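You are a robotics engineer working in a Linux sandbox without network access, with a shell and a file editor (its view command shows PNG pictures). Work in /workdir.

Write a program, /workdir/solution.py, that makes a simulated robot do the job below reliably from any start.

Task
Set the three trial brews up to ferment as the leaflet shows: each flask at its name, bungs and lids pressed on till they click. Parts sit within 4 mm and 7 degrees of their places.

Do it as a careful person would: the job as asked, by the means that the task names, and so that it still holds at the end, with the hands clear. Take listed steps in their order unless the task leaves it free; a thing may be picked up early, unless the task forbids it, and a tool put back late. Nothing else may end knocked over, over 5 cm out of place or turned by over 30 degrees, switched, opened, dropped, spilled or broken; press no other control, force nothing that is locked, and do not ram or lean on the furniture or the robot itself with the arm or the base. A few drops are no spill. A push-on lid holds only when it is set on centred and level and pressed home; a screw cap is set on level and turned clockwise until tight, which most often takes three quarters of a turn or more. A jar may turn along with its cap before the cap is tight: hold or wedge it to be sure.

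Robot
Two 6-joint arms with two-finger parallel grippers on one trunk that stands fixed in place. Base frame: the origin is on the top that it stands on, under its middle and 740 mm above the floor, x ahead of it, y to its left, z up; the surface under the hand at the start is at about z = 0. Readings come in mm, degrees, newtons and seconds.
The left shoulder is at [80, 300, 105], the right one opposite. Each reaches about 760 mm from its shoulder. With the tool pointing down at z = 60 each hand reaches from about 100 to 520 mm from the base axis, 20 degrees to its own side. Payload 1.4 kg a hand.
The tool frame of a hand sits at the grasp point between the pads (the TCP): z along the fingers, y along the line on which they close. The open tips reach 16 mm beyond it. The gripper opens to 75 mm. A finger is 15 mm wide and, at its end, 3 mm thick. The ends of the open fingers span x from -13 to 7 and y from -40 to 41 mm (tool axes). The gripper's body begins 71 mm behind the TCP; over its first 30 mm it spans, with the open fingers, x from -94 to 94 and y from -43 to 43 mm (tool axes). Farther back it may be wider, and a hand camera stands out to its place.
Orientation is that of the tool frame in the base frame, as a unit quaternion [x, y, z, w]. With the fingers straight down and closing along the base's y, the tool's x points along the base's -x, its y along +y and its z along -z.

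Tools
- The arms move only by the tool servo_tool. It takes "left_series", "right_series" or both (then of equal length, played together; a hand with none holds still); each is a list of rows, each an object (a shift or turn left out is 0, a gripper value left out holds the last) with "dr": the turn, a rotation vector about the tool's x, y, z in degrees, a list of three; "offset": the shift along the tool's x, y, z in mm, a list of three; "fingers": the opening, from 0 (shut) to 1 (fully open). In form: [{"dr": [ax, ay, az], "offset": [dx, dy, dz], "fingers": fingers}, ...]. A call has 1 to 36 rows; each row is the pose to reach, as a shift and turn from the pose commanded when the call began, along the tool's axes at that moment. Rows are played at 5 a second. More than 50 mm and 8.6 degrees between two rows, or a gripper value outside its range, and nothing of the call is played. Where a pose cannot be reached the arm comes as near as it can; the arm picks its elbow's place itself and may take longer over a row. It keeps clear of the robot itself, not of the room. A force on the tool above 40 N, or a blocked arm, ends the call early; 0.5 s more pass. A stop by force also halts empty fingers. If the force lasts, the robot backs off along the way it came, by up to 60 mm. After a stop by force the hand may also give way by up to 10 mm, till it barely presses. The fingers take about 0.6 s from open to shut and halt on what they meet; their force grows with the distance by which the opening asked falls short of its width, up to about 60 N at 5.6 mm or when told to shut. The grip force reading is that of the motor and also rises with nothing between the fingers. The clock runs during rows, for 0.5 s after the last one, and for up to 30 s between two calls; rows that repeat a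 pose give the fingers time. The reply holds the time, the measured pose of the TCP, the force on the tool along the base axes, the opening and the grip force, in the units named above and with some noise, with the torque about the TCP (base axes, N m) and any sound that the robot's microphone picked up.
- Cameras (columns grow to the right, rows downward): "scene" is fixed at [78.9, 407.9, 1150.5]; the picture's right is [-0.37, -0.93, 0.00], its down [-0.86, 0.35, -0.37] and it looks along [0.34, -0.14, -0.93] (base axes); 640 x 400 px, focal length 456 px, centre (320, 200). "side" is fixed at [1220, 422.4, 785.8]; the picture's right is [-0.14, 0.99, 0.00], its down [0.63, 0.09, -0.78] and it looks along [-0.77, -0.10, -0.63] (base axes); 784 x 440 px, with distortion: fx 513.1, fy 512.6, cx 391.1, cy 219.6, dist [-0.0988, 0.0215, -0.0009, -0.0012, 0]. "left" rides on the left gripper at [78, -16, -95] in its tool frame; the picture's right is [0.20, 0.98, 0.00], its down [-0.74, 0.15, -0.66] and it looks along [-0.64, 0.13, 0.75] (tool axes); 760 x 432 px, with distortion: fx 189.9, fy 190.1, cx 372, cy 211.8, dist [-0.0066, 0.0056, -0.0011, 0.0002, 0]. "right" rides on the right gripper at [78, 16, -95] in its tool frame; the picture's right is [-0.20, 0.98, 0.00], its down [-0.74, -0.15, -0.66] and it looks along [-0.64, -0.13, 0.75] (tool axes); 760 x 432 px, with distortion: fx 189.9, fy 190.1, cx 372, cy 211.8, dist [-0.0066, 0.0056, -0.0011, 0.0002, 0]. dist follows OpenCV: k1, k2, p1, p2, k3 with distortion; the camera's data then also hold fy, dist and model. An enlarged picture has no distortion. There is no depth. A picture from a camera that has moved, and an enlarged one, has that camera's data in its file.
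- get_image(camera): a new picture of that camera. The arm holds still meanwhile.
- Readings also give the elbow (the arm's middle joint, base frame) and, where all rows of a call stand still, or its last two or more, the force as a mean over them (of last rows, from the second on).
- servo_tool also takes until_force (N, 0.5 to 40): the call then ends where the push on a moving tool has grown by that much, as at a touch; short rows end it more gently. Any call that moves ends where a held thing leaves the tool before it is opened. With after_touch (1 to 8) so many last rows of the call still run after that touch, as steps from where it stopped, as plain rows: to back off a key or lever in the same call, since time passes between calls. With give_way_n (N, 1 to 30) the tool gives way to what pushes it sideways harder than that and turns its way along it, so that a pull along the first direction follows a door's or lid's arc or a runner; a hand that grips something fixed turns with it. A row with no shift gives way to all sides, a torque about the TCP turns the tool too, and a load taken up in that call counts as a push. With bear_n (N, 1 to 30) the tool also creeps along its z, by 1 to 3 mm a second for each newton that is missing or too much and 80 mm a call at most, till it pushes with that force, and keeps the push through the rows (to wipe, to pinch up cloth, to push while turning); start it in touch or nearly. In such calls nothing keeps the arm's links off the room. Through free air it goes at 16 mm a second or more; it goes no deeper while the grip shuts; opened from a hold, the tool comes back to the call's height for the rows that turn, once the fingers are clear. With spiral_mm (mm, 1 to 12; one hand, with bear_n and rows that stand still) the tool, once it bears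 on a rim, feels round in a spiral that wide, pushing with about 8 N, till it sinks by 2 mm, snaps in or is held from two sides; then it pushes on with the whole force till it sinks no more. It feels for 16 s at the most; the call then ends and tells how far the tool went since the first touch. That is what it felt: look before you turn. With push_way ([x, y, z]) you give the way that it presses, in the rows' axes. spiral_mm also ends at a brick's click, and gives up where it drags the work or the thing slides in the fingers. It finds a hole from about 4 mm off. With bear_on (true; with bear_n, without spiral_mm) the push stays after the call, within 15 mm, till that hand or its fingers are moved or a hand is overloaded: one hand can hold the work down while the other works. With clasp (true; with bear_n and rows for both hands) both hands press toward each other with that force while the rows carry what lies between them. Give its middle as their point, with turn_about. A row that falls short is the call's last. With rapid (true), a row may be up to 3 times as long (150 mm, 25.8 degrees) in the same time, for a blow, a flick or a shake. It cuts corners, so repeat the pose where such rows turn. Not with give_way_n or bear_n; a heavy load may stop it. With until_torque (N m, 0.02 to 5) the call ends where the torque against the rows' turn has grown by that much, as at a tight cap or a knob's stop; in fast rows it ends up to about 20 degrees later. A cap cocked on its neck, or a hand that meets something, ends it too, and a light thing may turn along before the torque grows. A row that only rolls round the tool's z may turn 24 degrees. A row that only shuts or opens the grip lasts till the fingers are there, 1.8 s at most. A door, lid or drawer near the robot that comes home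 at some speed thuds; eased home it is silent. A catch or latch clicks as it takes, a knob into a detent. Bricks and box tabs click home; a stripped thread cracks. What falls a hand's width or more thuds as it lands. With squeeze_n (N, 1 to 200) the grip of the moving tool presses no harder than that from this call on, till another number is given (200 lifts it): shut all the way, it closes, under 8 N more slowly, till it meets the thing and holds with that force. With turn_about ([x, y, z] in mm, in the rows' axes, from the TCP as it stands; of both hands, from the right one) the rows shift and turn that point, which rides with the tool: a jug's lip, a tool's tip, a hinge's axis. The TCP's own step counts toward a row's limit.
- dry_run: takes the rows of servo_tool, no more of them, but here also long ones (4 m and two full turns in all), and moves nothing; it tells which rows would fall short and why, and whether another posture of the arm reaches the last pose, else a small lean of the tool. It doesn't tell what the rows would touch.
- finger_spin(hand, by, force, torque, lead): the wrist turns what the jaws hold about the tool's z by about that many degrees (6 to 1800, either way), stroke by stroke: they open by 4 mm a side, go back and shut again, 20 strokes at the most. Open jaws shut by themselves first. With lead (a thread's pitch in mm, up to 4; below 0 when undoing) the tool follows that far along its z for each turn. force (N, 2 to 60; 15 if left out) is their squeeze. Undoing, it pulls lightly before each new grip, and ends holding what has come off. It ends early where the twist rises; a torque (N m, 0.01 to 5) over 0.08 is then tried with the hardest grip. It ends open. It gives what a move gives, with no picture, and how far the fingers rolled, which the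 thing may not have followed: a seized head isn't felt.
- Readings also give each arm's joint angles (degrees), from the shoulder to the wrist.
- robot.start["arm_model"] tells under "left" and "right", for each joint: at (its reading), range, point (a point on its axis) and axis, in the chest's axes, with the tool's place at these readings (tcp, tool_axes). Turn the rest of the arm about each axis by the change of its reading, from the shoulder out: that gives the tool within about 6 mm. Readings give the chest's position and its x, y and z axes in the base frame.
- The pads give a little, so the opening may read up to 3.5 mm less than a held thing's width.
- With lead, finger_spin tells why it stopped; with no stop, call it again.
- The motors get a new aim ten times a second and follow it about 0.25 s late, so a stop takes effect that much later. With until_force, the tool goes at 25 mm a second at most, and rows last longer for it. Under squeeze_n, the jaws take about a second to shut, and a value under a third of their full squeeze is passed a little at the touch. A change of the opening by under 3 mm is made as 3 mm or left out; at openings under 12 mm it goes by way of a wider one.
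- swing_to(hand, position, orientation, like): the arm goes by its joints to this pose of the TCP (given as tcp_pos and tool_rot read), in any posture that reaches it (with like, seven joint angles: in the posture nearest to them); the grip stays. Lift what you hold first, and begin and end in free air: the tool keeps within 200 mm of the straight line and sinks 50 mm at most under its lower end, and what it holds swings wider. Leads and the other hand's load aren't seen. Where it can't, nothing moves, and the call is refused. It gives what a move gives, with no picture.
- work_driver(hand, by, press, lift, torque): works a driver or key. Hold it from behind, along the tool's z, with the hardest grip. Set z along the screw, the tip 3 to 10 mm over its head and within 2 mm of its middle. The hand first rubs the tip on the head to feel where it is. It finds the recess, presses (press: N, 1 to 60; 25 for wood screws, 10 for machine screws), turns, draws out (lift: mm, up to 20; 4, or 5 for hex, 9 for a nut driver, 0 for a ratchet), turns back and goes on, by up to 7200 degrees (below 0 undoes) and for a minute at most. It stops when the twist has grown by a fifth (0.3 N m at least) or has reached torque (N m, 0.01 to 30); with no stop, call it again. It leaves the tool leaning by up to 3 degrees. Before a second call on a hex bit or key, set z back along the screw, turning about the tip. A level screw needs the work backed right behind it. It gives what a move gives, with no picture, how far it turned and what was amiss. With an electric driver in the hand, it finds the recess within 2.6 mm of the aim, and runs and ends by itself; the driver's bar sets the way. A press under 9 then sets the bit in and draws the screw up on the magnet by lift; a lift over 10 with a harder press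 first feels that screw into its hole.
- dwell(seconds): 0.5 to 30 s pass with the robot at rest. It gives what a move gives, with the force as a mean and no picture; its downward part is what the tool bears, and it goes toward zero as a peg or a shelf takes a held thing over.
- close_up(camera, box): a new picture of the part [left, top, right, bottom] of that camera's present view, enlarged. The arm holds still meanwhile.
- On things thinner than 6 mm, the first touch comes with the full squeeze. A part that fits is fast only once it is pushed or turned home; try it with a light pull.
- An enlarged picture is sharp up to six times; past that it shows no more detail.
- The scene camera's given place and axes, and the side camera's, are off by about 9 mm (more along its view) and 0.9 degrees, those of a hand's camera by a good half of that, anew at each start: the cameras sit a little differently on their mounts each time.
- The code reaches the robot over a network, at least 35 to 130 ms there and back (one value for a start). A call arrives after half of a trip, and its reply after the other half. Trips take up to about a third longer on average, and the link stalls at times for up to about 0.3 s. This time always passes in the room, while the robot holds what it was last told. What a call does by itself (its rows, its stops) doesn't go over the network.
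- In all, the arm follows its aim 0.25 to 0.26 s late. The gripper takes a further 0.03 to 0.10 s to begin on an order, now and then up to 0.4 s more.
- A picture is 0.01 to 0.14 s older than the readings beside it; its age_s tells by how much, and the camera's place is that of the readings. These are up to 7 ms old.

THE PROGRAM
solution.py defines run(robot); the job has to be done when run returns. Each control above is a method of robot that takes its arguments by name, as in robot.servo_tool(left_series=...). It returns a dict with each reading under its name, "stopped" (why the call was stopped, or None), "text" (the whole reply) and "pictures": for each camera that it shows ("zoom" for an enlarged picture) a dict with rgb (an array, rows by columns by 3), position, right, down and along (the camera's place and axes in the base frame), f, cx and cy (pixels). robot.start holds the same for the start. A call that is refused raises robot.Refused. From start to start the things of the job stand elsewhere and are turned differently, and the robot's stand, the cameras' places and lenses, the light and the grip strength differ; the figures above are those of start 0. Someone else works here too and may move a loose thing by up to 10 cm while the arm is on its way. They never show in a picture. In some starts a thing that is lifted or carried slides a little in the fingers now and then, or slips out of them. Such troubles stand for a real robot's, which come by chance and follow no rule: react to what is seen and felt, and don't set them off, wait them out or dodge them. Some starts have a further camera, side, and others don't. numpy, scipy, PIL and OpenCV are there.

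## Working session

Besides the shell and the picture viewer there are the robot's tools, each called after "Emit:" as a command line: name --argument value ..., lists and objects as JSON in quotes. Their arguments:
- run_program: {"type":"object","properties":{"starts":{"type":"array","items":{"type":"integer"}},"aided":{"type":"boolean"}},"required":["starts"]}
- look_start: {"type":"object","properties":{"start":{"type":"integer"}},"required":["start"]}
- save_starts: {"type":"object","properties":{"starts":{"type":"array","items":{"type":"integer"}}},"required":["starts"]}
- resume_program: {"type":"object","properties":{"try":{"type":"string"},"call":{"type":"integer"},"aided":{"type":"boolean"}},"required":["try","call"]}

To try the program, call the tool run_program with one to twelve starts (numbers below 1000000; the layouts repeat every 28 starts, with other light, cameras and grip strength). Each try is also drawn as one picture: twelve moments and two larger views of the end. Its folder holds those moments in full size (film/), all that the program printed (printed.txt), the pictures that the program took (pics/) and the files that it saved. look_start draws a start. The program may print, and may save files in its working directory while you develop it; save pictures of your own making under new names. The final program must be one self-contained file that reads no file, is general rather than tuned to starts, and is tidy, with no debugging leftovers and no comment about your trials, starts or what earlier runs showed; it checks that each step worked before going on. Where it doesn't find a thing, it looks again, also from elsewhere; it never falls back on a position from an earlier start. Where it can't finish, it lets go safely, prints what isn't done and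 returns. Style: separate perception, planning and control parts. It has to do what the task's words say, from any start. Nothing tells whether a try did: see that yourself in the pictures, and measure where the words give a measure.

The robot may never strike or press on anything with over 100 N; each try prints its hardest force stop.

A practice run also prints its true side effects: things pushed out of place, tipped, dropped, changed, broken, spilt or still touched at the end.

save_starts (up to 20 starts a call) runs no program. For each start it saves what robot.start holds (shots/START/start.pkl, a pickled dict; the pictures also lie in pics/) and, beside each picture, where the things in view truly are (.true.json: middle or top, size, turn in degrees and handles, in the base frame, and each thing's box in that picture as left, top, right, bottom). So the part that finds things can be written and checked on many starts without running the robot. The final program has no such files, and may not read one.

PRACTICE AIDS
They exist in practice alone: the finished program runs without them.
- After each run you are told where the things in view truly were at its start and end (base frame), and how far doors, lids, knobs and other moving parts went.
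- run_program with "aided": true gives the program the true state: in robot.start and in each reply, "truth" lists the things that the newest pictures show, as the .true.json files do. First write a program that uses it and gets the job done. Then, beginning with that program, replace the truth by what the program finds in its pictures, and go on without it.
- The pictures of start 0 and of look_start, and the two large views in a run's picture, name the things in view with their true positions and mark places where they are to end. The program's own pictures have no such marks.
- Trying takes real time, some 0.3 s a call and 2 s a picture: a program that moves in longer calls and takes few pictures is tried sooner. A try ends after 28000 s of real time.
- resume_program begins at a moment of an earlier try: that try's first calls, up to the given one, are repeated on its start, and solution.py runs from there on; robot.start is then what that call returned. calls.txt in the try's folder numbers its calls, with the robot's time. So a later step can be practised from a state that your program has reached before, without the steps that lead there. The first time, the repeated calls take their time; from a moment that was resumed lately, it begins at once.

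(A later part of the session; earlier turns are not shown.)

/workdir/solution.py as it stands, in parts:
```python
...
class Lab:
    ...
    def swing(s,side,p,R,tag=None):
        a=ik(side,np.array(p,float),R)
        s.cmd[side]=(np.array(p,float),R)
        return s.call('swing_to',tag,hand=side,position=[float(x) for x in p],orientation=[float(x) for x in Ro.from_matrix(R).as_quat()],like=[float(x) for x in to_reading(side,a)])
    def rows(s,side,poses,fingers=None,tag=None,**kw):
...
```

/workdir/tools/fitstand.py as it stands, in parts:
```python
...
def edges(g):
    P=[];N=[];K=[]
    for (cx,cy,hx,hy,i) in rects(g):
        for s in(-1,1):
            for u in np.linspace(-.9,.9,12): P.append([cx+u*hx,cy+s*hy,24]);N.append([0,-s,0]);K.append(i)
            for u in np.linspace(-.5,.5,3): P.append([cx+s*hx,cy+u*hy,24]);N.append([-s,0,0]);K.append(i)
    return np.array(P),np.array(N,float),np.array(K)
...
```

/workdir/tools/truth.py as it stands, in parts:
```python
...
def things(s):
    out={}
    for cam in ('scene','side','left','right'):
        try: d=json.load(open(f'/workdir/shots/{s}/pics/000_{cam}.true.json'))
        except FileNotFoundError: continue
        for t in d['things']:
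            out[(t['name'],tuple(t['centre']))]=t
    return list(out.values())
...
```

View /workdir/out/a.png

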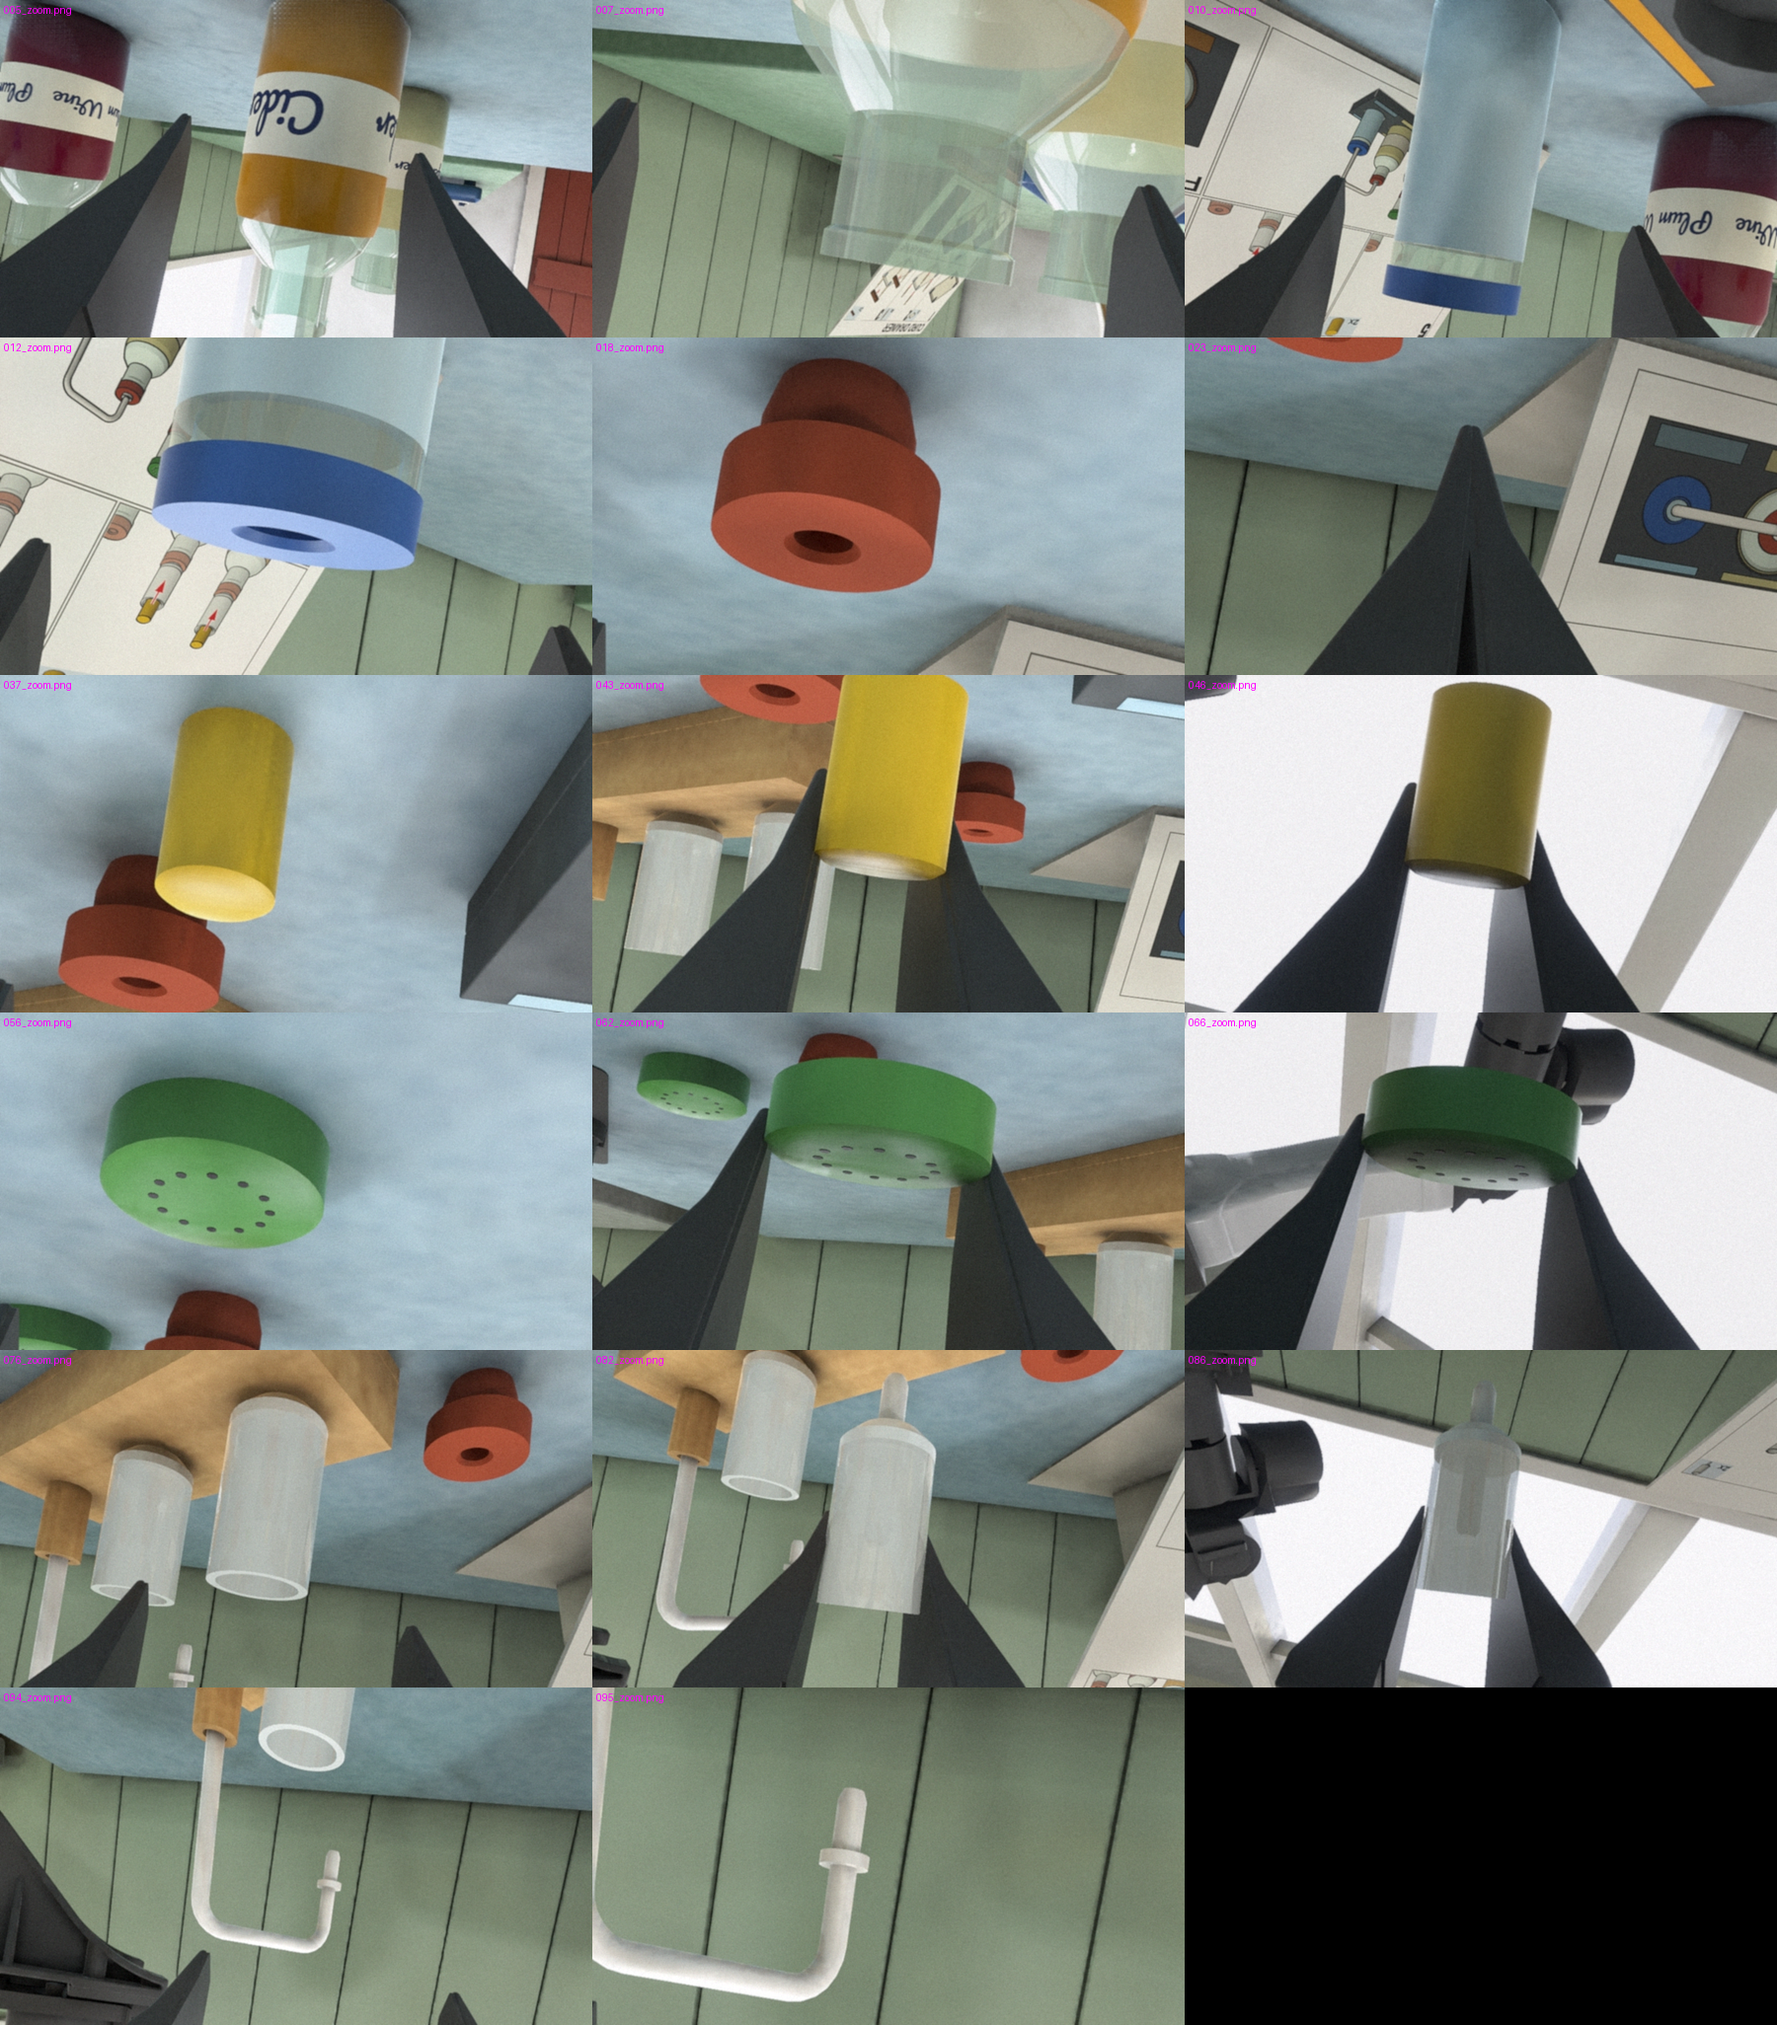

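```bash
cd /workdir; mkdir -p src
cat > src/a_base.py <<'EOF'
"""Sets up the three trial brews as the leaflet shows.

Parts of this file:
  MODEL       frames, the arm's kinematics and the shapes of the things
  PERCEPTION  finding things in pictures, and a filter that calibrates arm and cameras from them
  PLANNING    grips and collision-free ways
  CONTROL     moving the soft arm exactly, and pressing with it
  TASK        the leaflet's steps, each checked before the next

Lengths are in mm and angles in radians, unless a name says otherwise.
"""
import itertools

import cv2
import numpy as np
from scipy.ndimage import gaussian_filter1d
from scipy.spatial import ConvexHull
from scipy.spatial.transform import Rotation

DEG = np.pi / 180
UP = np.array([0.0, 0.0, 1.0])


class Failure(Exception):
    """A step that can't be done as things stand."""


# ======================================================================================
# MODEL: frames
# ======================================================================================

def unit(v):
    return v / np.maximum(np.linalg.norm(v, axis=-1, keepdims=True), 1e-9)


def wrap(angle):
    return (angle + np.pi) % (2 * np.pi) - np.pi


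def turn(axis, angle):
    """Rotation matrices about x, y or z (axis 0, 1, 2), for any shape of angle."""
    c, s = np.cos(angle), np.sin(angle)
    i, j = (axis + 1) % 3, (axis + 2) % 3
    out = np.zeros(np.shape(angle) + (3, 3))
    out[..., axis, axis] = 1
    out[..., i, i] = out[..., j, j] = c
    out[..., j, i] = s
    out[..., i, j] = -s
    return out


def frame(position=(0, 0, 0), rotation=np.eye(3)):
    out = np.zeros(np.broadcast_shapes(np.shape(position)[:-1], rotation.shape[:-2]) + (4, 4))
    out[..., :3, :3], out[..., :3, 3], out[..., 3, 3] = rotation, position, 1
    return out


def upright(position, yaw=0.0):
    return frame(position, turn(2, yaw))


def inverse(pose):
    return frame(-pose[:3, :3].T @ pose[:3, 3], pose[:3, :3].T)


def apply(pose, points):
    return np.asarray(points, float) @ pose[:3, :3].T + pose[:3, 3]


def shifted(pose, shift):
    return frame(pose[:3, 3] + shift, pose[:3, :3])


def twist_to_frame(twist):
    return frame(twist[:3], cv2.Rodrigues(np.array(twist[3:], float))[0])


def frame_to_twist(pose):
    return np.r_[pose[:3, 3], Rotation.from_matrix(pose[:3, :3]).as_rotvec()]


def yaw_of(pose):
    return np.arctan2(pose[1, 0], pose[0, 0])


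def tilt_of(pose):
    return np.arccos(np.clip(pose[2, 2], -1, 1))


def cross_matrix(v):
    return np.array([[0, -v[2], v[1]], [v[2], 0, -v[0]], [-v[1], v[0], 0]])


def adjoint(pose):
    """Carries a small twist from the axes of pose into those of its parent."""
    out = np.zeros((6, 6))
    out[:3, :3] = out[3:, 3:] = pose[:3, :3]
    out[:3, 3:] = cross_matrix(pose[:3, 3]) @ pose[:3, :3]
    return out


# ======================================================================================
# MODEL: the arm
# ======================================================================================

TOOL_DOWN = np.diag([-1.0, 1.0, -1.0])


def tool_rotation(heading, pitch):
    """Fingers closing level, leaning out from straight down by pitch towards heading."""
    return turn(2, heading) @ turn(1, -np.asarray(pitch)) @ TOOL_DOWN


class Kinematics:
    """One arm. Joints are counted from the posture with the upper arm up and the tool down."""

    AXES = (2, 1, 1, 1, 0, 2)
    LINKS = np.array([[20, 0, 105], [0, 0, 264], [245, 0, 60], [0, 0, -74], [0, 0, 0], [-44, 0, -166.3]])
    MASSES = ((1, (0, 0, 132), 1.47), (2, (122, 0, 54), 0.98), (3, (0, 0, -50), 0.47),
              (4, (0, 0, -10), 0.4), (5, (0, 0, -70), 0.7))
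    STIFFNESS = np.array([80.0, 80, 80, 10, 10, 10])                 # N m per radian
    FRICTION = np.array([0.35, 0.65, 0.65, 0.65, 0.5, 0.5]) * DEG    # lag that starts a joint

    def __init__(self, side):
        self.side = side
        self.sign = 1 if side == "left" else -1
        self.base = np.array([60.0, 300 * self.sign, 0])
        self.low = np.array([-160.5 - 12.5 * self.sign, -88, -88, -178, -88, -118]) * DEG
        self.high = np.array([160.5 - 12.5 * self.sign, 118, 85, -2, 88, 118]) * DEG

    def from_reading(self, angles):
        a, s = angles, self.sign
        return np.array([-s * a[0], a[1], a[3] - 90, a[4] - 90, s * (a[5] - 90), s * a[6]]) * DEG

    def links(self, q):
        """Origins and rotations of the six links, and the TCP, for any batch of postures."""
        q = np.asarray(q, float)
        origin, rotation = np.broadcast_to(self.base, q.shape[:-1] + (3,)), np.eye(3)
        origins, rotations = [], []
        for j, axis in enumerate(self.AXES):
            rotation = rotation @ turn(axis, q[..., j])
            origins.append(origin)
            rotations.append(rotation)
            origin = origin + rotation @ self.LINKS[j]
        return np.stack(origins, -2), np.stack(rotations, -3), origin

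    def forward(self, q):
        _, rotations, tcp = self.links(q)
        return frame(tcp, rotations[..., 5, :, :] @ TOOL_DOWN)

    def jacobian(self, q):
        """The TCP's shift and turn in base axes for each joint."""
        origins, rotations, tcp = self.links(q)
        axes = rotations[np.arange(6), :, self.AXES]
        return np.vstack([np.cross(axes, tcp - origins).T, axes.T])

    def gravity_torque(self, q):
        origins, rotations, _ = self.links(q)
        axes = rotations[np.arange(6), :, self.AXES]
        torque = np.zeros(6)
        for link, centre, mass in self.MASSES:
            arms = origins[link] + rotations[link] @ centre - origins[:link + 1]
            torque[:link + 1] -= 9.81e-3 * mass * (axes[:link + 1] * np.cross(arms, UP)).sum(1)
        return torque

    def inverse(self, pose):
        """Elbow-up postures for any batch of poses; NaN where the pose is too far."""
        flange = pose[..., :3, :3] @ TOOL_DOWN
        wrist = pose[..., :3, 3] - flange @ self.LINKS[5] - self.base
        bearing = np.arctan2(wrist[..., 1], wrist[..., 0])
        rest = turn(2, -bearing) @ flange
        pitch = np.arctan2(rest[..., 0, 2], rest[..., 2, 2])
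        swing = np.arcsin(np.clip(-rest[..., 1, 2], -1, 1))
        roll = np.arctan2(rest[..., 1, 0], rest[..., 1, 1])
        upper, fore, drop = self.LINKS[1, 2], np.linalg.norm(self.LINKS[2]), -self.LINKS[3, 2]
        out = np.hypot(wrist[..., 0], wrist[..., 1]) - self.LINKS[0, 0] + drop * np.sin(pitch)
        height = wrist[..., 2] - self.LINKS[0, 2] + drop * np.cos(pitch)
        cosine = (out ** 2 + height ** 2 - upper ** 2 - fore ** 2) / (2 * upper * fore)
        bend = np.arccos(np.where(np.abs(cosine) <= 1, cosine, np.nan))
        shoulder = np.arctan2(out, height) - np.arctan2(fore * np.sin(bend), upper + fore * np.cos(bend))
        elbow = bend - np.arctan2(self.LINKS[2, 0], self.LINKS[2, 2])
        return np.stack([bearing, shoulder, elbow, pitch - shoulder - elbow, swing, roll], -1)

    def room(self, q):
        """How far the nearest joint is from its limit; below 0 if the posture can't be had."""
        return np.nan_to_num(np.minimum(q - self.low, self.high - q), nan=-1.0).min(-1)


EOF
cat > src/b_shapes.py <<'EOF'
# ======================================================================================
# MODEL: the things
# ======================================================================================

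# Colour under neutral light, how far its hue may stray, and the least share of its saturation.
MATERIALS = {
    "any": ((128, 128, 128), 9.0, 1.0),
    "table": ((135, 160, 178), 0.035, 0.3),
    "red": ((165, 62, 44), 0.06, 0.6),
    "yellow": ((210, 178, 42), 0.06, 0.45),
    "green": ((66, 138, 66), 0.05, 0.45),
    "blue": ((70, 108, 185), 0.05, 0.6),
    "cider": ((195, 128, 30), 0.06, 0.5),
    "plum": ((112, 32, 56), 0.07, 0.45),
    "ginger": ((192, 186, 138), 0.035, 0.5),
    "water": ((160, 192, 215), 0.04, 0.3),
    "paper": ((214, 208, 188), 0.035, 0.2),
    "white": ((192, 190, 185), 0.04, 0.0),
    "wood": ((178, 134, 76), 0.045, 0.6),
    "dark": ((78, 80, 84), 0.05, 0.0),
}
MATERIAL_INDEX = {name: i for i, name in enumerate(MATERIALS)}
ANY = MATERIAL_INDEX["any"]


class Outline:
    """Samples of a thing's edges in its own axes.

    Each has a point, a tangent, a direction into the face that is seen beside it, that face's
    material, the material on the other side (ANY for the background) and whether it is seen.
    """

    FIELDS = ("points", "tangents", "inward", "inner", "outer", "seen")

    def __init__(self, points, tangents, inward, inner, outer, seen):
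        count = len(points)
        self.points = np.asarray(points, float)
        self.tangents = np.broadcast_to(tangents, (count, 3))
        self.inward = np.broadcast_to(inward, (count, 3))
        self.inner = np.broadcast_to(inner, count)
        self.outer = np.broadcast_to(outer, count)
        self.seen = np.broadcast_to(seen, count)

    @classmethod
    def join(cls, outlines):
        return cls(*(np.concatenate([getattr(o, name) for o in outlines]) for name in cls.FIELDS))

    def pick(self, mask):
        return Outline(*(getattr(self, name)[mask] for name in self.FIELDS))


class Hull:
    """A convex solid, as the planes round some points."""

    def __init__(self, corners, planes=None):
        self.corners = np.asarray(corners, float)
        if planes is None:
            planes = np.unique(ConvexHull(self.corners).equations.round(5), axis=0)
        self.planes = planes

    def moved(self, pose):
        normals = self.planes[:, :3] @ pose[:3, :3].T
        return Hull(apply(pose, self.corners), np.c_[normals, self.planes[:, 3] - normals @ pose[:3, 3]])

    def distance(self, points):
        """Distance from outside; a little short of the truth beside edges."""
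        return (points @ self.planes[:, :3].T + self.planes[:, 3]).max(-1)

    def hides(self, points, eye, margin=0.0):
        """Whether the solid, grown by margin, lies between each point and the eye."""
        start = self.planes[:, :3] @ eye + self.planes[:, 3] - margin
        slope = (points - eye) @ self.planes[:, :3].T
        cut = -start / np.where(np.abs(slope) < 1e-9, 1e-9, slope)
        enter = np.where(slope < 0, cut, 0).max(1)
        leave = np.where(slope >= 0, cut, 1).min(1)
        return enter < leave


def box_hull(low, high):
    return Hull(list(itertools.product(*zip(low, high))))


def round_hull(rings, centre=(0, 0)):
    angles = np.arange(16) * np.pi / 8
    return Hull([(centre[0] + r * np.cos(a), centre[1] + r * np.sin(a), z) for r, z in rings for a in angles])


class Lathe:
    """A turned shape. Each row is (radius, height, material of the face that follows, use).

    The rows run from the bottom outwards, up, and inwards. In use, "o" says that the ring at
    the row is a usable edge and "|" that the face after it has a usable silhouette.
    """

    def __init__(self, rows, centre=(0, 0), step=3.0):
        self.profile = np.array([row[:2] for row in rows], float)
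        self.materials = [MATERIAL_INDEX[row[2]] for row in rows]
        self.uses = [row[3] for row in rows]
        self.centre = np.array([*centre, 0.0])
        self.counts = [int(np.clip(2 * np.pi * r / step, 16, 48)) for r in self.profile[:, 0]]
        lengths = np.linalg.norm(np.diff(self.profile, axis=0), axis=1)
        self.side_counts = np.clip(lengths / (0.6 * step), 2, 14).astype(int)

    def outline(self, eye):
        eye = eye - self.centre
        along = unit(np.diff(self.profile, axis=0))
        parts = [self._ring(i, along, eye) for i, use in enumerate(self.uses) if "o" in use]
        parts += [self._sides(i, along[i], eye) for i, use in enumerate(self.uses) if "|" in use]
        out = Outline.join(parts)
        out.seen = out.seen & ~self._hides(out.points, eye)
        out.points = out.points + self.centre
        return out

    @staticmethod
    def _spun(vector, angles):
        return np.c_[vector[..., 0] * np.cos(angles), vector[..., 0] * np.sin(angles), vector[..., 1] + 0 * angles]

    def _ring(self, i, along, eye):
        angles = np.arange(self.counts[i]) * 2 * np.pi / self.counts[i]
        points = self._spun(self.profile[i], angles)
        sight = unit(eye - points)
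        before, after = ((self._spun(np.array([along[k, 1], -along[k, 0]]), angles) * sight).sum(1)
                         for k in (i - 1, i))
        use_after = after > before
        inward = np.where(use_after[:, None], self._spun(along[i], angles), self._spun(-along[i - 1], angles))
        inner = np.where(use_after, self.materials[i], self.materials[i - 1])
        other = np.where(use_after, self.materials[i - 1], self.materials[i])
        lesser = np.minimum(before, after)
        seen = (np.maximum(before, after) > 0.15) & ((lesser < 0) | (lesser > 0.08))
        tangents = np.c_[-np.sin(angles), np.cos(angles), 0 * angles]
        return Outline(points, tangents, inward, inner, np.where(lesser > 0, other, ANY), seen)

    def _sides(self, i, along, eye):
        share = np.tile((np.arange(self.side_counts[i]) + 0.5) / self.side_counts[i], 2)
        spots = self.profile[i] + share[:, None] * (self.profile[i + 1] - self.profile[i])
        cosine = (spots[:, 0] + along[0] / along[1] * (eye[2] - spots[:, 1])) / max(np.hypot(*eye[:2]), 1e-6)
        hand = np.repeat([-1, 1], self.side_counts[i])
        angles = np.arctan2(eye[1], eye[0]) + hand * np.arccos(np.clip(cosine, -1, 1))
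        inward = self._spun(np.array([-along[1], along[0]]), angles)
        return Outline(self._spun(spots, angles), self._spun(along, angles), inward,
                       self.materials[i], ANY, np.abs(cosine) < 0.9)

    def _hides(self, points, eye):
        outer = self.profile[:np.argmax(self.profile[:, 1]) + 1]
        rays = points[:, None] + np.geomspace(1, 160, 36)[:, None] * unit(eye - points)[:, None]
        radius = np.interp(rays[..., 2], outer[:, 1] + 1e-6 * np.arange(len(outer)), outer[:, 0], 0, 0)
        return (np.hypot(rays[..., 0], rays[..., 1]) < radius - 0.4).any(1)


class Block:
    """A box that stands on the table."""

    def __init__(self, size, material, step=10.0):
        self.half = np.array(size, float) / 2
        self.material = MATERIAL_INDEX[material]
        self.counts = [int(np.clip(length / step, 3, 24)) for length in size]

    def outline(self, eye):
        axes, middle, parts = np.eye(3), UP * self.half[2], []
        for k, s, t in itertools.product(range(3), (-1, 1), (-1, 1)):
            a, b = s * axes[(k + 1) % 3], t * axes[(k + 2) % 3]
            run = np.linspace(-0.9, 0.9, self.counts[k])[:, None] * axes[k]
            points = middle + (a + b + run) * self.half
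            on_a, on_b = unit(eye - points) @ a, unit(eye - points) @ b
            seen = (np.maximum(on_a, on_b) > 0.15) & (np.minimum(on_a, on_b) < 0)
            inward = np.where((on_a > on_b)[:, None], -b, -a)
            parts.append(Outline(points, axes[k], inward, self.material, ANY, seen))
        return Outline.join(parts)


class Patch:
    """A coloured rectangle on a level, dark face."""

    def __init__(self, centre, half, material):
        self.centre, self.half = np.array(centre, float), np.array([*half, 0.0])
        self.material = MATERIAL_INDEX[material]

    def outline(self, eye):
        axes, parts = np.eye(3), []
        for (k, count, reach), s in itertools.product(((0, 8, 0.9), (1, 3, 0.5)), (-1, 1)):
            run = np.linspace(-reach, reach, count)[:, None] * axes[k]
            points = self.centre + (s * axes[1 - k] + run) * self.half
            parts.append(Outline(points, axes[k], -s * axes[1 - k], self.material, MATERIAL_INDEX["dark"],
                                 unit(eye - points)[:, 2] > 0.2))
        return Outline.join(parts)


class Pipe:
    """A pipe bent into an upside-down U in the x-z plane, with its long leg on the z axis."""

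    def __init__(self, radius, span, top, bend, short_end):
        self.sizes = np.array([radius, span, top, bend, short_end], float)

    def centre_line(self):
        _, span, top, bend, short_end = self.sizes
        arc = np.linspace(0, np.pi / 2, 6)
        line = [(0, z) for z in np.linspace(3, top - bend - 4, 30)]
        line += [(bend - bend * np.cos(a), top - bend + bend * np.sin(a)) for a in arc]
        line += [(x, top) for x in np.linspace(bend + 4, span - bend - 4, 14)]
        line += [(span - bend + bend * np.sin(a), top - bend + bend * np.cos(a)) for a in arc]
        line += [(span, z) for z in np.linspace(top - bend - 3, short_end + 2, 7)]
        return np.insert(np.array(line), 1, 0, axis=1)

    def outline(self, eye):
        line = self.centre_line()
        tangents = unit(np.gradient(line, axis=0))
        across = np.cross(tangents, unit(eye - line))
        seen = np.linalg.norm(across, axis=1) > 0.35
        return Outline.join([Outline(line + s * self.sizes[0] * unit(across), tangents, -s * unit(across),
                                     MATERIAL_INDEX["white"], ANY, seen) for s in (-1, 1)])


class Shape:
    """What a kind of thing looks like (pieces) and the room that it takes (hulls)."""

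    def __init__(self, pieces, hulls):
        self.pieces, self.hulls = pieces, hulls
        self.corners = np.concatenate([hull.corners for hull in hulls])
        self.middle = (self.corners.min(0) + self.corners.max(0)) / 2
        self.height = self.corners[:, 2].max()

    def outline(self, eye):
        return Outline.join([piece.outline(eye) for piece in self.pieces])


BREWS = ("cider", "plum", "ginger")
WELLS = {"cider": (-145, 6, 6), "plum": (-40, 6, 6), "ginger": (65, 6, 6), "water": (155, 6, 6)}
STAND_TOP = 24.0
CUP_SEATS = ((-75, 0, 10), (-5, 0, 10))
TUBE_SEAT = (70, 0, 5)
TUBE_SPAN = 90.0


def flask_shape(liquid):
    return Shape([Lathe([(0, 0, liquid, ""), (33, 0, liquid, ""), (35.3, 3, liquid, ""), (35.3, 12, liquid, "|"),
                         (35.3, 32, "paper", "o|"), (35.3, 68, liquid, "o|"), (35.3, 94, liquid, ""),
                         (34.5, 100, "any", "o"), (32, 108, "any", "|"), (16.6, 127, "any", "|"),
                         (16.6, 150, "any", ""), (17.6, 150, "any", "|"), (17.6, 155, "any", "o"),
                         (14, 155, "any", "o"), (14, 130, "any", "")])],
                 [round_hull([(36, 0), (36, 103), (17, 128)]), round_hull([(18, 128), (18, 155)])])


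def stand_shape():
    pieces = [Block((400, 110, STAND_TOP), "dark")]
    for name, (x, _, _) in WELLS.items():
        pieces += [Patch((x, -43.6, STAND_TOP), (35.1, 8.2), name), Patch((x, 50, STAND_TOP), (34.2, 3.6), name)]
    return Shape(pieces, [box_hull((-200, -55, 0), (200, 55, STAND_TOP))])


SHAPES = {
    "stand": stand_shape(),
    **{name: flask_shape(name) for name in BREWS},
    "water": Shape([Lathe([(0, 0, "any", ""), (24.5, 0, "any", ""), (24.5, 8, "any", "|"), (24.5, 92, "any", ""),
                           (24.5, 105, "blue", ""), (25.5, 105, "blue", "o|"), (25.5, 115, "blue", "o"),
                           (10, 115, "blue", "o"), (7.7, 112.7, "blue", "")])],
                   [round_hull([(26, 0), (26, 115)])]),
    "bung": Shape([Lathe([(0, 0, "red", ""), (11.5, 0, "red", "o|"), (13.3, 8, "red", "|"), (13.5, 16, "red", ""),
                          (19, 16, "red", "o|"), (19, 28, "red", "o"), (6.5, 28, "red", "o"), (5.2, 26.7, "red", "")],
                         step=2.5)],
                  [round_hull([(12, 0), (14, 16)]), round_hull([(19, 16), (19, 28)])]),
    "float": Shape([Lathe([(0, 0, "yellow", ""), (10.5, 0, "yellow", "o|"), (10.5, 30, "yellow", "o"),
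                           (0, 30, "yellow", "")], step=2.0)],
                   [round_hull([(10.5, 0), (10.5, 30)])]),
    "lid": Shape([Lathe([(0, 0, "green", ""), (21, 0, "green", "o|"), (21, 12, "green", "o"), (0, 12, "green", "")],
                        step=2.5)],
                 [round_hull([(21, 0), (21, 12)])]),
    "cup": Shape([Lathe([(0, 0, "white", ""), (3.2, 0, "white", "o|"), (4.5, 4, "white", "|"), (4.5, 20, "white", ""),
                         (10, 20, "any", "|"), (17, 28, "white", "o|"), (17, 84, "white", "o"),
                         (14, 84, "white", "o"), (14, 30, "white", "")])],
                 [round_hull([(4.5, 0), (4.5, 20)]), round_hull([(10, 20), (17, 28), (17, 84)])]),
    "holder": Shape([Block((200, 70, 30), "wood"),
                     Lathe([(0, 30, "wood", ""), (11, 30, "wood", "|"), (11, 70, "wood", "o"), (6, 70, "wood", "")],
                           TUBE_SEAT[:2])],
                    [box_hull((-100, -35, 0), (100, 35, 30)), round_hull([(11, 30), (11, 70)], TUBE_SEAT[:2])]),
    "tube": Shape([Pipe(4.6, TUBE_SPAN, 161, 14, 126),
                   Lathe([(0, 106, "white", ""), (3.2, 106, "white", "o|"), (4.5, 110, "white", "|"),
                          (4.5, 122, "white", ""), (7.5, 122, "white", "o|"), (7.5, 125, "white", "o"),
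                          (4.6, 125, "white", "")], (TUBE_SPAN, 0))],
                  [round_hull([(5, 0), (5, 160)]), box_hull((-5, -5, 154), (TUBE_SPAN + 5, 5, 166)),
                   round_hull([(5, 106), (7.5, 123), (5, 160)], (TUBE_SPAN, 0))]),
    "leaflet": Shape([], [Hull([(x, y, z) for x in (-210, 210) for y, z in ((-97, 0), (97, 0), (-3, 265), (3, 265))])]),
}


def finger_hulls(opening):
    """The two fingers and the gripper's body in tool axes."""
    outline = ((7, 16, 3), (-8, 16, 3), (7, -71, 27), (-55, -71, 27), (-94, -71, 20), (-94, -62, 14))
    hulls = [Hull([(x, s * (opening / 2 + y), z) for x, z, thick in outline for y in (0, thick)]) for s in (-1, 1)]
    return hulls + [box_hull((-94, -56, -105), (4, 56, -68))]


EOF
cat > src/c_edges.py <<'EOF'
# ======================================================================================
# PERCEPTION: fitting a shape's edges to a picture
# ======================================================================================

class Picture:
    """A picture with its lens. Its pose is the one that the robot reports."""

    def __init__(self, data, balance=np.ones(3)):
        self.rgb = np.asarray(data["rgb"], np.float32) * np.float32(balance)
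        self.size = np.array(self.rgb.shape[1::-1])
        self.focal = np.array([data["f"], data.get("fy", data["f"])], float)
        self.centre = np.array([data["cx"], data["cy"]], float) - 0.5
        self.distortion = data.get("dist")
        axes = np.array([data["right"], data["down"], data["along"]], float).T
        self.pose = frame(data["position"], Rotation.from_matrix(axes).as_matrix())

    def project(self, points):
        """Pixels of points given in the camera's axes."""
        depth = np.maximum(points[..., 2], 1.0)
        x, y = np.clip(points[..., 0] / depth, -4, 4), np.clip(points[..., 1] / depth, -4, 4)
        if self.distortion is not None:
            k1, k2, p1, p2, k3 = self.distortion
            r = np.minimum(x * x + y * y, 6.0)
            gain = 1 + r * (k1 + r * (k2 + r * k3))
            x, y = (x * gain + 2 * p1 * x * y + p2 * (r + 2 * x * x),
                    y * gain + 2 * p2 * x * y + p1 * (r + 2 * y * y))
        return np.stack([x, y], -1) * self.focal + self.centre

    def contains(self, points, border=3):
        pixels = self.project(points)
        return (points[..., 2] > 15) & (pixels > border).all(-1) & (pixels < self.size - 1 - border).all(-1)

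    def colours(self, pixels, image=None):
        flat = np.float32(pixels).reshape(-1, pixels.shape[-2], 2)
        image = self.rgb if image is None else image
        rows = [cv2.remap(image, flat[i:i + 30000], None, cv2.INTER_LINEAR, borderMode=cv2.BORDER_REPLICATE)
                for i in range(0, len(flat), 30000)]
        return np.concatenate(rows).reshape(pixels.shape[:-1] + image.shape[2:])


def chroma(rgb):
    red, green, blue = rgb[..., 0], rgb[..., 1], rgb[..., 2]
    return np.stack([red - green, (red + green) / 2 - blue], -1) / (red + green + blue + 20)[..., None]


MATERIAL_CHROMA = chroma(np.array([m[0] for m in MATERIALS.values()], float))
MATERIAL_SPREAD, MATERIAL_PALE = np.array([m[1:] for m in MATERIALS.values()]).T


def likeness(rgb, material):
    """From 0 to 1: how well colours suit a material, in any brightness."""
    hue, want = chroma(rgb), MATERIAL_CHROMA[material]
    share = (hue * want).sum(-1) / ((want * want).sum(-1) + 1e-9)
    miss = hue - np.clip(share, MATERIAL_PALE[material], 1.5)[..., None] * want
    return 1 / (1 + ((miss * miss).sum(-1) / MATERIAL_SPREAD[material] ** 2) ** 2)


class Profiles:
    """The edges that a picture has across each sample of an outline, and how the pose moves them."""

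    def __init__(self, picture, outline, pose, spread, widest):
        """pose: the thing in the camera's axes; spread: a root of that pose's covariance."""
        points = apply(pose, outline.points)
        pixels = picture.project(points)
        slopes = np.stack([picture.project(points + 0.05 * axis) - pixels for axis in pose[:3, :3].T], -1) / 0.05
        tangents = unit(np.einsum("nij,nj->ni", slopes, outline.tangents))
        normals = tangents[:, ::-1] * (-1, 1)
        normals *= np.where(np.einsum("ni,nij,nj->n", normals, slopes, outline.inward) < 0, -1, 1)[:, None]
        shifts = np.einsum("ni,nij->nj", normals, slopes)
        self.pixels, self.normals = pixels, normals
        self.jacobian = np.c_[shifts, np.cross(outline.points, shifts)]
        self.scale = np.median(np.linalg.norm(slopes, 2, axis=(1, 2)))       # pixels per mm
        self.sigma = np.linalg.norm(self.jacobian @ spread, axis=1)
        self.reach = int(np.clip(3.3 * np.percentile(self.sigma, 85) + 5, 6, widest))
        self.grain = float(np.clip(0.22 * self.scale, 0.7, 1.6))
        self._find_edges(picture, outline, tangents)

    def _find_edges(self, picture, outline, tangents):
        gap = int(round(2.2 * self.grain))
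        steps = np.arange(-self.reach - gap, self.reach + gap + 1.0)
        lines = self.pixels[:, None] + steps[:, None] * self.normals[:, None]
        beside = np.linspace(-1, 1, 5) * np.clip(0.7 * self.scale, 1, 4)
        strips = np.mean([picture.colours(lines + b * tangents[:, None]) for b in beside], axis=0)
        slope = np.linalg.norm(gaussian_filter1d(strips, self.grain, axis=1, order=1), axis=2) * 2.5 * self.grain
        smooth = gaussian_filter1d(strips, 0.7 * self.grain, axis=1)
        inner, outer = smooth[:, 2 * gap:], smooth[:, :-2 * gap]
        count = slope.shape[1]
        left, middle, right = (slope[:, gap + k:count - gap + k] for k in (-1, 0, 1))
        peak = (middle > left) & (middle >= right) & (middle > 3)
        self.offsets = steps[gap:-gap] + np.where(peak, (left - right) / (2 * (left - 2 * middle + right) - 1e-6), 0)
        own, other = outline.inner[:, None], outline.outer[:, None]
        suits = likeness(inner, own) * np.where(other == ANY, 1, 0.2 + 0.8 * likeness(outer, other))
        stands_out = np.where((other == ANY) & (MATERIAL_PALE[own] > 0.4) & (own != ANY),
                              1 - 0.75 * likeness(outer, own), 1)
        contrast = middle ** 2 / (middle ** 2 + np.where(own == ANY, 9.0, 12.0) ** 2)
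        inside = ((lines[:, gap:-gap] > gap) & (lines[:, gap:-gap] < picture.size - 1 - gap)).all(-1)
        self.strength = peak * inside * contrast * suits * stands_out

    def scores(self, moves, width):
        """How well each row of edge shifts meets edges, judged at a width in pixels."""
        heat = np.zeros_like(self.strength)
        for k in range(-int(2.5 * width), int(2.5 * width) + 1):
            heat = np.maximum(heat, np.roll(self.strength, k, axis=1) * np.exp(-0.5 * (k / width) ** 2))
        heat[:, [0, -1]] = 0
        columns = np.clip(np.rint(moves).astype(int) + self.reach, 0, 2 * self.reach)
        return np.log(0.15 + heat)[np.arange(len(heat)), columns].mean(1)

    def nearest(self, moves, width):
        """The best edge near each shifted sample: its offset and its weight."""
        weights = self.strength * np.exp(-0.5 * ((self.offsets - moves[:, None]) / width) ** 2)
        rows, best = np.arange(len(moves)), weights.argmax(1)
        return self.offsets[rows, best], weights[rows, best]


class Sighting:
    """A thing's pose in a camera's axes as the picture alone has it: pose, twist and information."""

    def __init__(self, pose, twist, information, quality, count):
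        self.pose, self.twist, self.information = pose, twist, information
        self.quality, self.count = quality, count


class EdgeFit:
    """Looks for a shape near an expected pose, within that pose's covariance."""

    EVIDENCE = 40.0      # how many independent edge samples a thing is worth
    FEWEST = 14

    def __init__(self, picture, shape, expected, covariance, hidden, rng):
        """hidden(points) tells which points, in the camera's axes, lie behind something else."""
        self.picture, self.shape, self.expected, self.hidden, self.rng = picture, shape, expected, hidden, rng
        values, vectors = np.linalg.eigh(covariance)
        self.spread = vectors * np.sqrt(np.maximum(values, 1e-12))

    def pose_at(self, guess):
        return self.expected @ twist_to_frame(self.spread @ guess)

    def profiles(self, guess, widest):
        pose = self.pose_at(guess)
        outline = self.shape.outline(inverse(pose)[:3, 3])
        outline = outline.pick(outline.seen & self.picture.contains(apply(pose, outline.points)))
        if len(outline.points) >= self.FEWEST:
            outline = outline.pick(~self.hidden(apply(pose, outline.points)))
        if len(outline.points) < self.FEWEST:
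            return None
        return Profiles(self.picture, outline, pose, self.spread, widest)

    def search(self, profiles):
        """A few distinct guesses at which many edges meet."""
        effect = profiles.jacobian @ self.spread
        guesses = np.vstack([np.zeros(6), 1.3 * self.rng.standard_normal((3000, 6))])
        width = max(0.3 * np.median(profiles.sigma), profiles.grain)
        gram = effect.T @ effect / len(effect)
        while True:
            scores = self.EVIDENCE * profiles.scores(guesses @ effect.T, width) - 0.5 * (guesses ** 2).sum(1)
            leaders = self._distinct(guesses[np.argsort(-scores)[:300]], effect, width, 12)
            if width <= profiles.grain:
                return self._distinct(leaders, effect, 3 * width, 4)
            scatter = np.linalg.cholesky(np.linalg.inv(3 * gram / width ** 2 + 3 * np.eye(6)))
            guesses = np.repeat(leaders, 120, axis=0)
            guesses = np.vstack([leaders, guesses + self.rng.standard_normal(guesses.shape) @ scatter.T])
            width = max(0.6 * width, profiles.grain)

    @staticmethod
    def _distinct(guesses, effect, apart, most):
        moves, kept = guesses @ effect.T, []
        free = np.ones(len(guesses), bool)
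        while free.any() and len(kept) < most:
            kept.append(int(np.argmax(free)))
            free &= np.sqrt(((moves - moves[kept[-1]]) ** 2).mean(1)) > apart
        return guesses[kept]

    def refine(self, guess):
        """Pulls a guess onto the edges near it; gives its score and the sighting."""
        for widths in ((4, 3, 2), (2, 1.5, 1.2, 1.2)):
            profiles = self.profiles(guess, 16)
            if profiles is None:
                return -np.inf, None
            effect, origin = profiles.jacobian @ self.spread, guess
            noise = np.hypot(0.35, 0.12 * profiles.scale)
            for width in widths:
                offsets, found = profiles.nearest(effect @ (guess - origin), width * profiles.grain)
                weights = found * min(1, self.EVIDENCE / max(found.sum(), 1)) / noise ** 2
                gram = (effect.T * weights) @ effect
                guess = np.linalg.solve(gram + np.eye(6), (effect.T * weights) @ offsets + gram @ origin)
        information = (profiles.jacobian.T * weights) @ profiles.jacobian
        twist = np.linalg.lstsq(information, (profiles.jacobian.T * weights) @ offsets, rcond=1e-9)[0]
        score = self.EVIDENCE * np.log(0.15 + found).mean() - 0.5 * guess @ guess
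        return score, Sighting(self.pose_at(origin), twist, information, found.mean(), len(found))

    def best(self):
        profiles = self.profiles(np.zeros(6), 150)
        if profiles is None:
            return None
        return max((self.refine(guess) for guess in self.search(profiles)), key=lambda fit: fit[0])[1]


EOF
cat > tools/dev.py <<'EOF'
import sys,json,pickle,glob,time
exec(''.join(open(f).read() for f in sorted(glob.glob('/workdir/src/[a-y]_*.py'))))
np.set_printoptions(precision=2,suppress=True,linewidth=180)
def load(path):
    d=json.load(open(path[:-4]+'.json')); d['rgb']=cv2.imread(path)[:,:,::-1].copy(); return d
def draw(pic,items,scale=1,img=None):
    if img is None: img=cv2.resize(np.clip(pic.rgb,0,255).astype(np.uint8),None,fx=scale,fy=scale,interpolation=cv2.INTER_CUBIC)
    for shape,pose,col in items:
        if shape.pieces:
            o=shape.outline(inverse(pose)[:3,3]); P=apply(pose,o.points[o.seen])
        else: P=apply(pose,shape.corners)
        P=P[pic.contains(P)]
        for u in (pic.project(P)+.5)*scale-.5: cv2.circle(img,(int(u[0]*16),int(u[1]*16)),16 if shape.pieces else 64,col,-1,cv2.LINE_AA,4)
    return img
def grid(imgs,cols,path,w=None):
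    if w: imgs=[cv2.resize(i,(w,int(i.shape[0]*w/i.shape[1])),interpolation=cv2.INTER_AREA) for i in imgs]
    H=max(i.shape[0] for i in imgs);W=max(i.shape[1] for i in imgs);rows=(len(imgs)+cols-1)//cols
    s=np.zeros((H*rows,W*cols,3),np.uint8)
    for k,i in enumerate(imgs): s[k//cols*H:k//cols*H+i.shape[0],k%cols*W:k%cols*W+i.shape[1]]=i
    cv2.imwrite(path,s[:,:,::-1])
KIND={'flask stand':'stand','cider flask':'cider','plum wine flask':'plum','ginger beer flask':'ginger','catch jar':'water','airlock cup':'cup','airlock float':'float','bored bung':'bung','airlock lid':'lid','airlock holder':'holder','blow-off tube':'tube','leaflet':'leaflet'}
def true_bodies(s):
    sys.path.insert(0,'/workdir/tools'); from truth import things
    out=[]
    for t in things(s):
        k=KIND[t['name']]; y=t['yaw']*DEG; p=np.array([*t['centre'][:2],t['foot_top_z'][0]])
        if k=='tube': y+=np.pi; p=p-46.3*np.array([np.cos(y),np.sin(y),0])
        out.append((k,upright(p,y)))
    return out
EOF
cat > tools/t1.py <<'EOF'
exec(open('/workdir/tools/dev.py').read())
B=true_bodies(0); rng=np.random.default_rng(0); imgs=[]
for n,kinds in (('004',['cider','ginger']),('010',['water']),('012',['cup','holder']),('014',['bung','float']),('018',['lid']),('031',['stand'])):
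    pic=Picture(load(f'runs/007_start0/pics/{n}_zoom.png')); it=[]
    for k,T in B:
        if k not in kinds: continue
        E=inverse(pic.pose)@T; C=np.diag(np.r_[8,8,8,.02,.02,.02]**2); t=time.time()
        s=EdgeFit(pic,SHAPES[k],E,C,lambda P:np.zeros(len(P),bool),rng).best()
        if s: print(n,k,s.count,round(s.quality,2),frame_to_twist(inverse(E)@s.pose),round(time.time()-t,2)); it.append((SHAPES[k],s.pose,(255,0,255)))
    imgs.append(draw(pic,it))
grid(imgs,2,'out/a.png')
EOF
python3 tools/t1.py
```

```text
004 cider 238 0.33 [ 8.61  3.55  8.38  0.01  0.01 -0.  ] 0.17
004 ginger 155 0.44 [11.72  2.39 -5.99  0.04  0.    0.  ] 0.06
010 water 113 0.76 [ 3.98 -0.71 18.86 -0.01 -0.01 -0.  ] 0.06
012 cup 131 0.65 [ 12.42 -15.76   6.04  -0.01  -0.    -0.  ] 0.05
012 cup 133 0.61 [ 12.93 -14.68   6.15  -0.01  -0.    -0.  ] 0.06
012 holder 107 0.43 [ 10.42 -14.06   8.3   -0.03  -0.    -0.01] 0.05
014 float 73 0.88 [ 33.56 -10.6   -3.72  -0.02  -0.03  -0.  ] 0.06
014 bung 117 0.71 [ 9.19 -9.75 11.17 -0.    0.    0.  ] 0.07
014 bung 33 0.0 [ 0.29 -0.43  0.62  0.    0.    0.  ] 0.05
018 lid 85 0.49 [ 35.65 -12.2   -2.69  -0.01  -0.     0.  ] 0.06
031 stand 252 0.8 [18.24 -5.19  6.54 -0.   -0.01  0.  ] 0.07
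```

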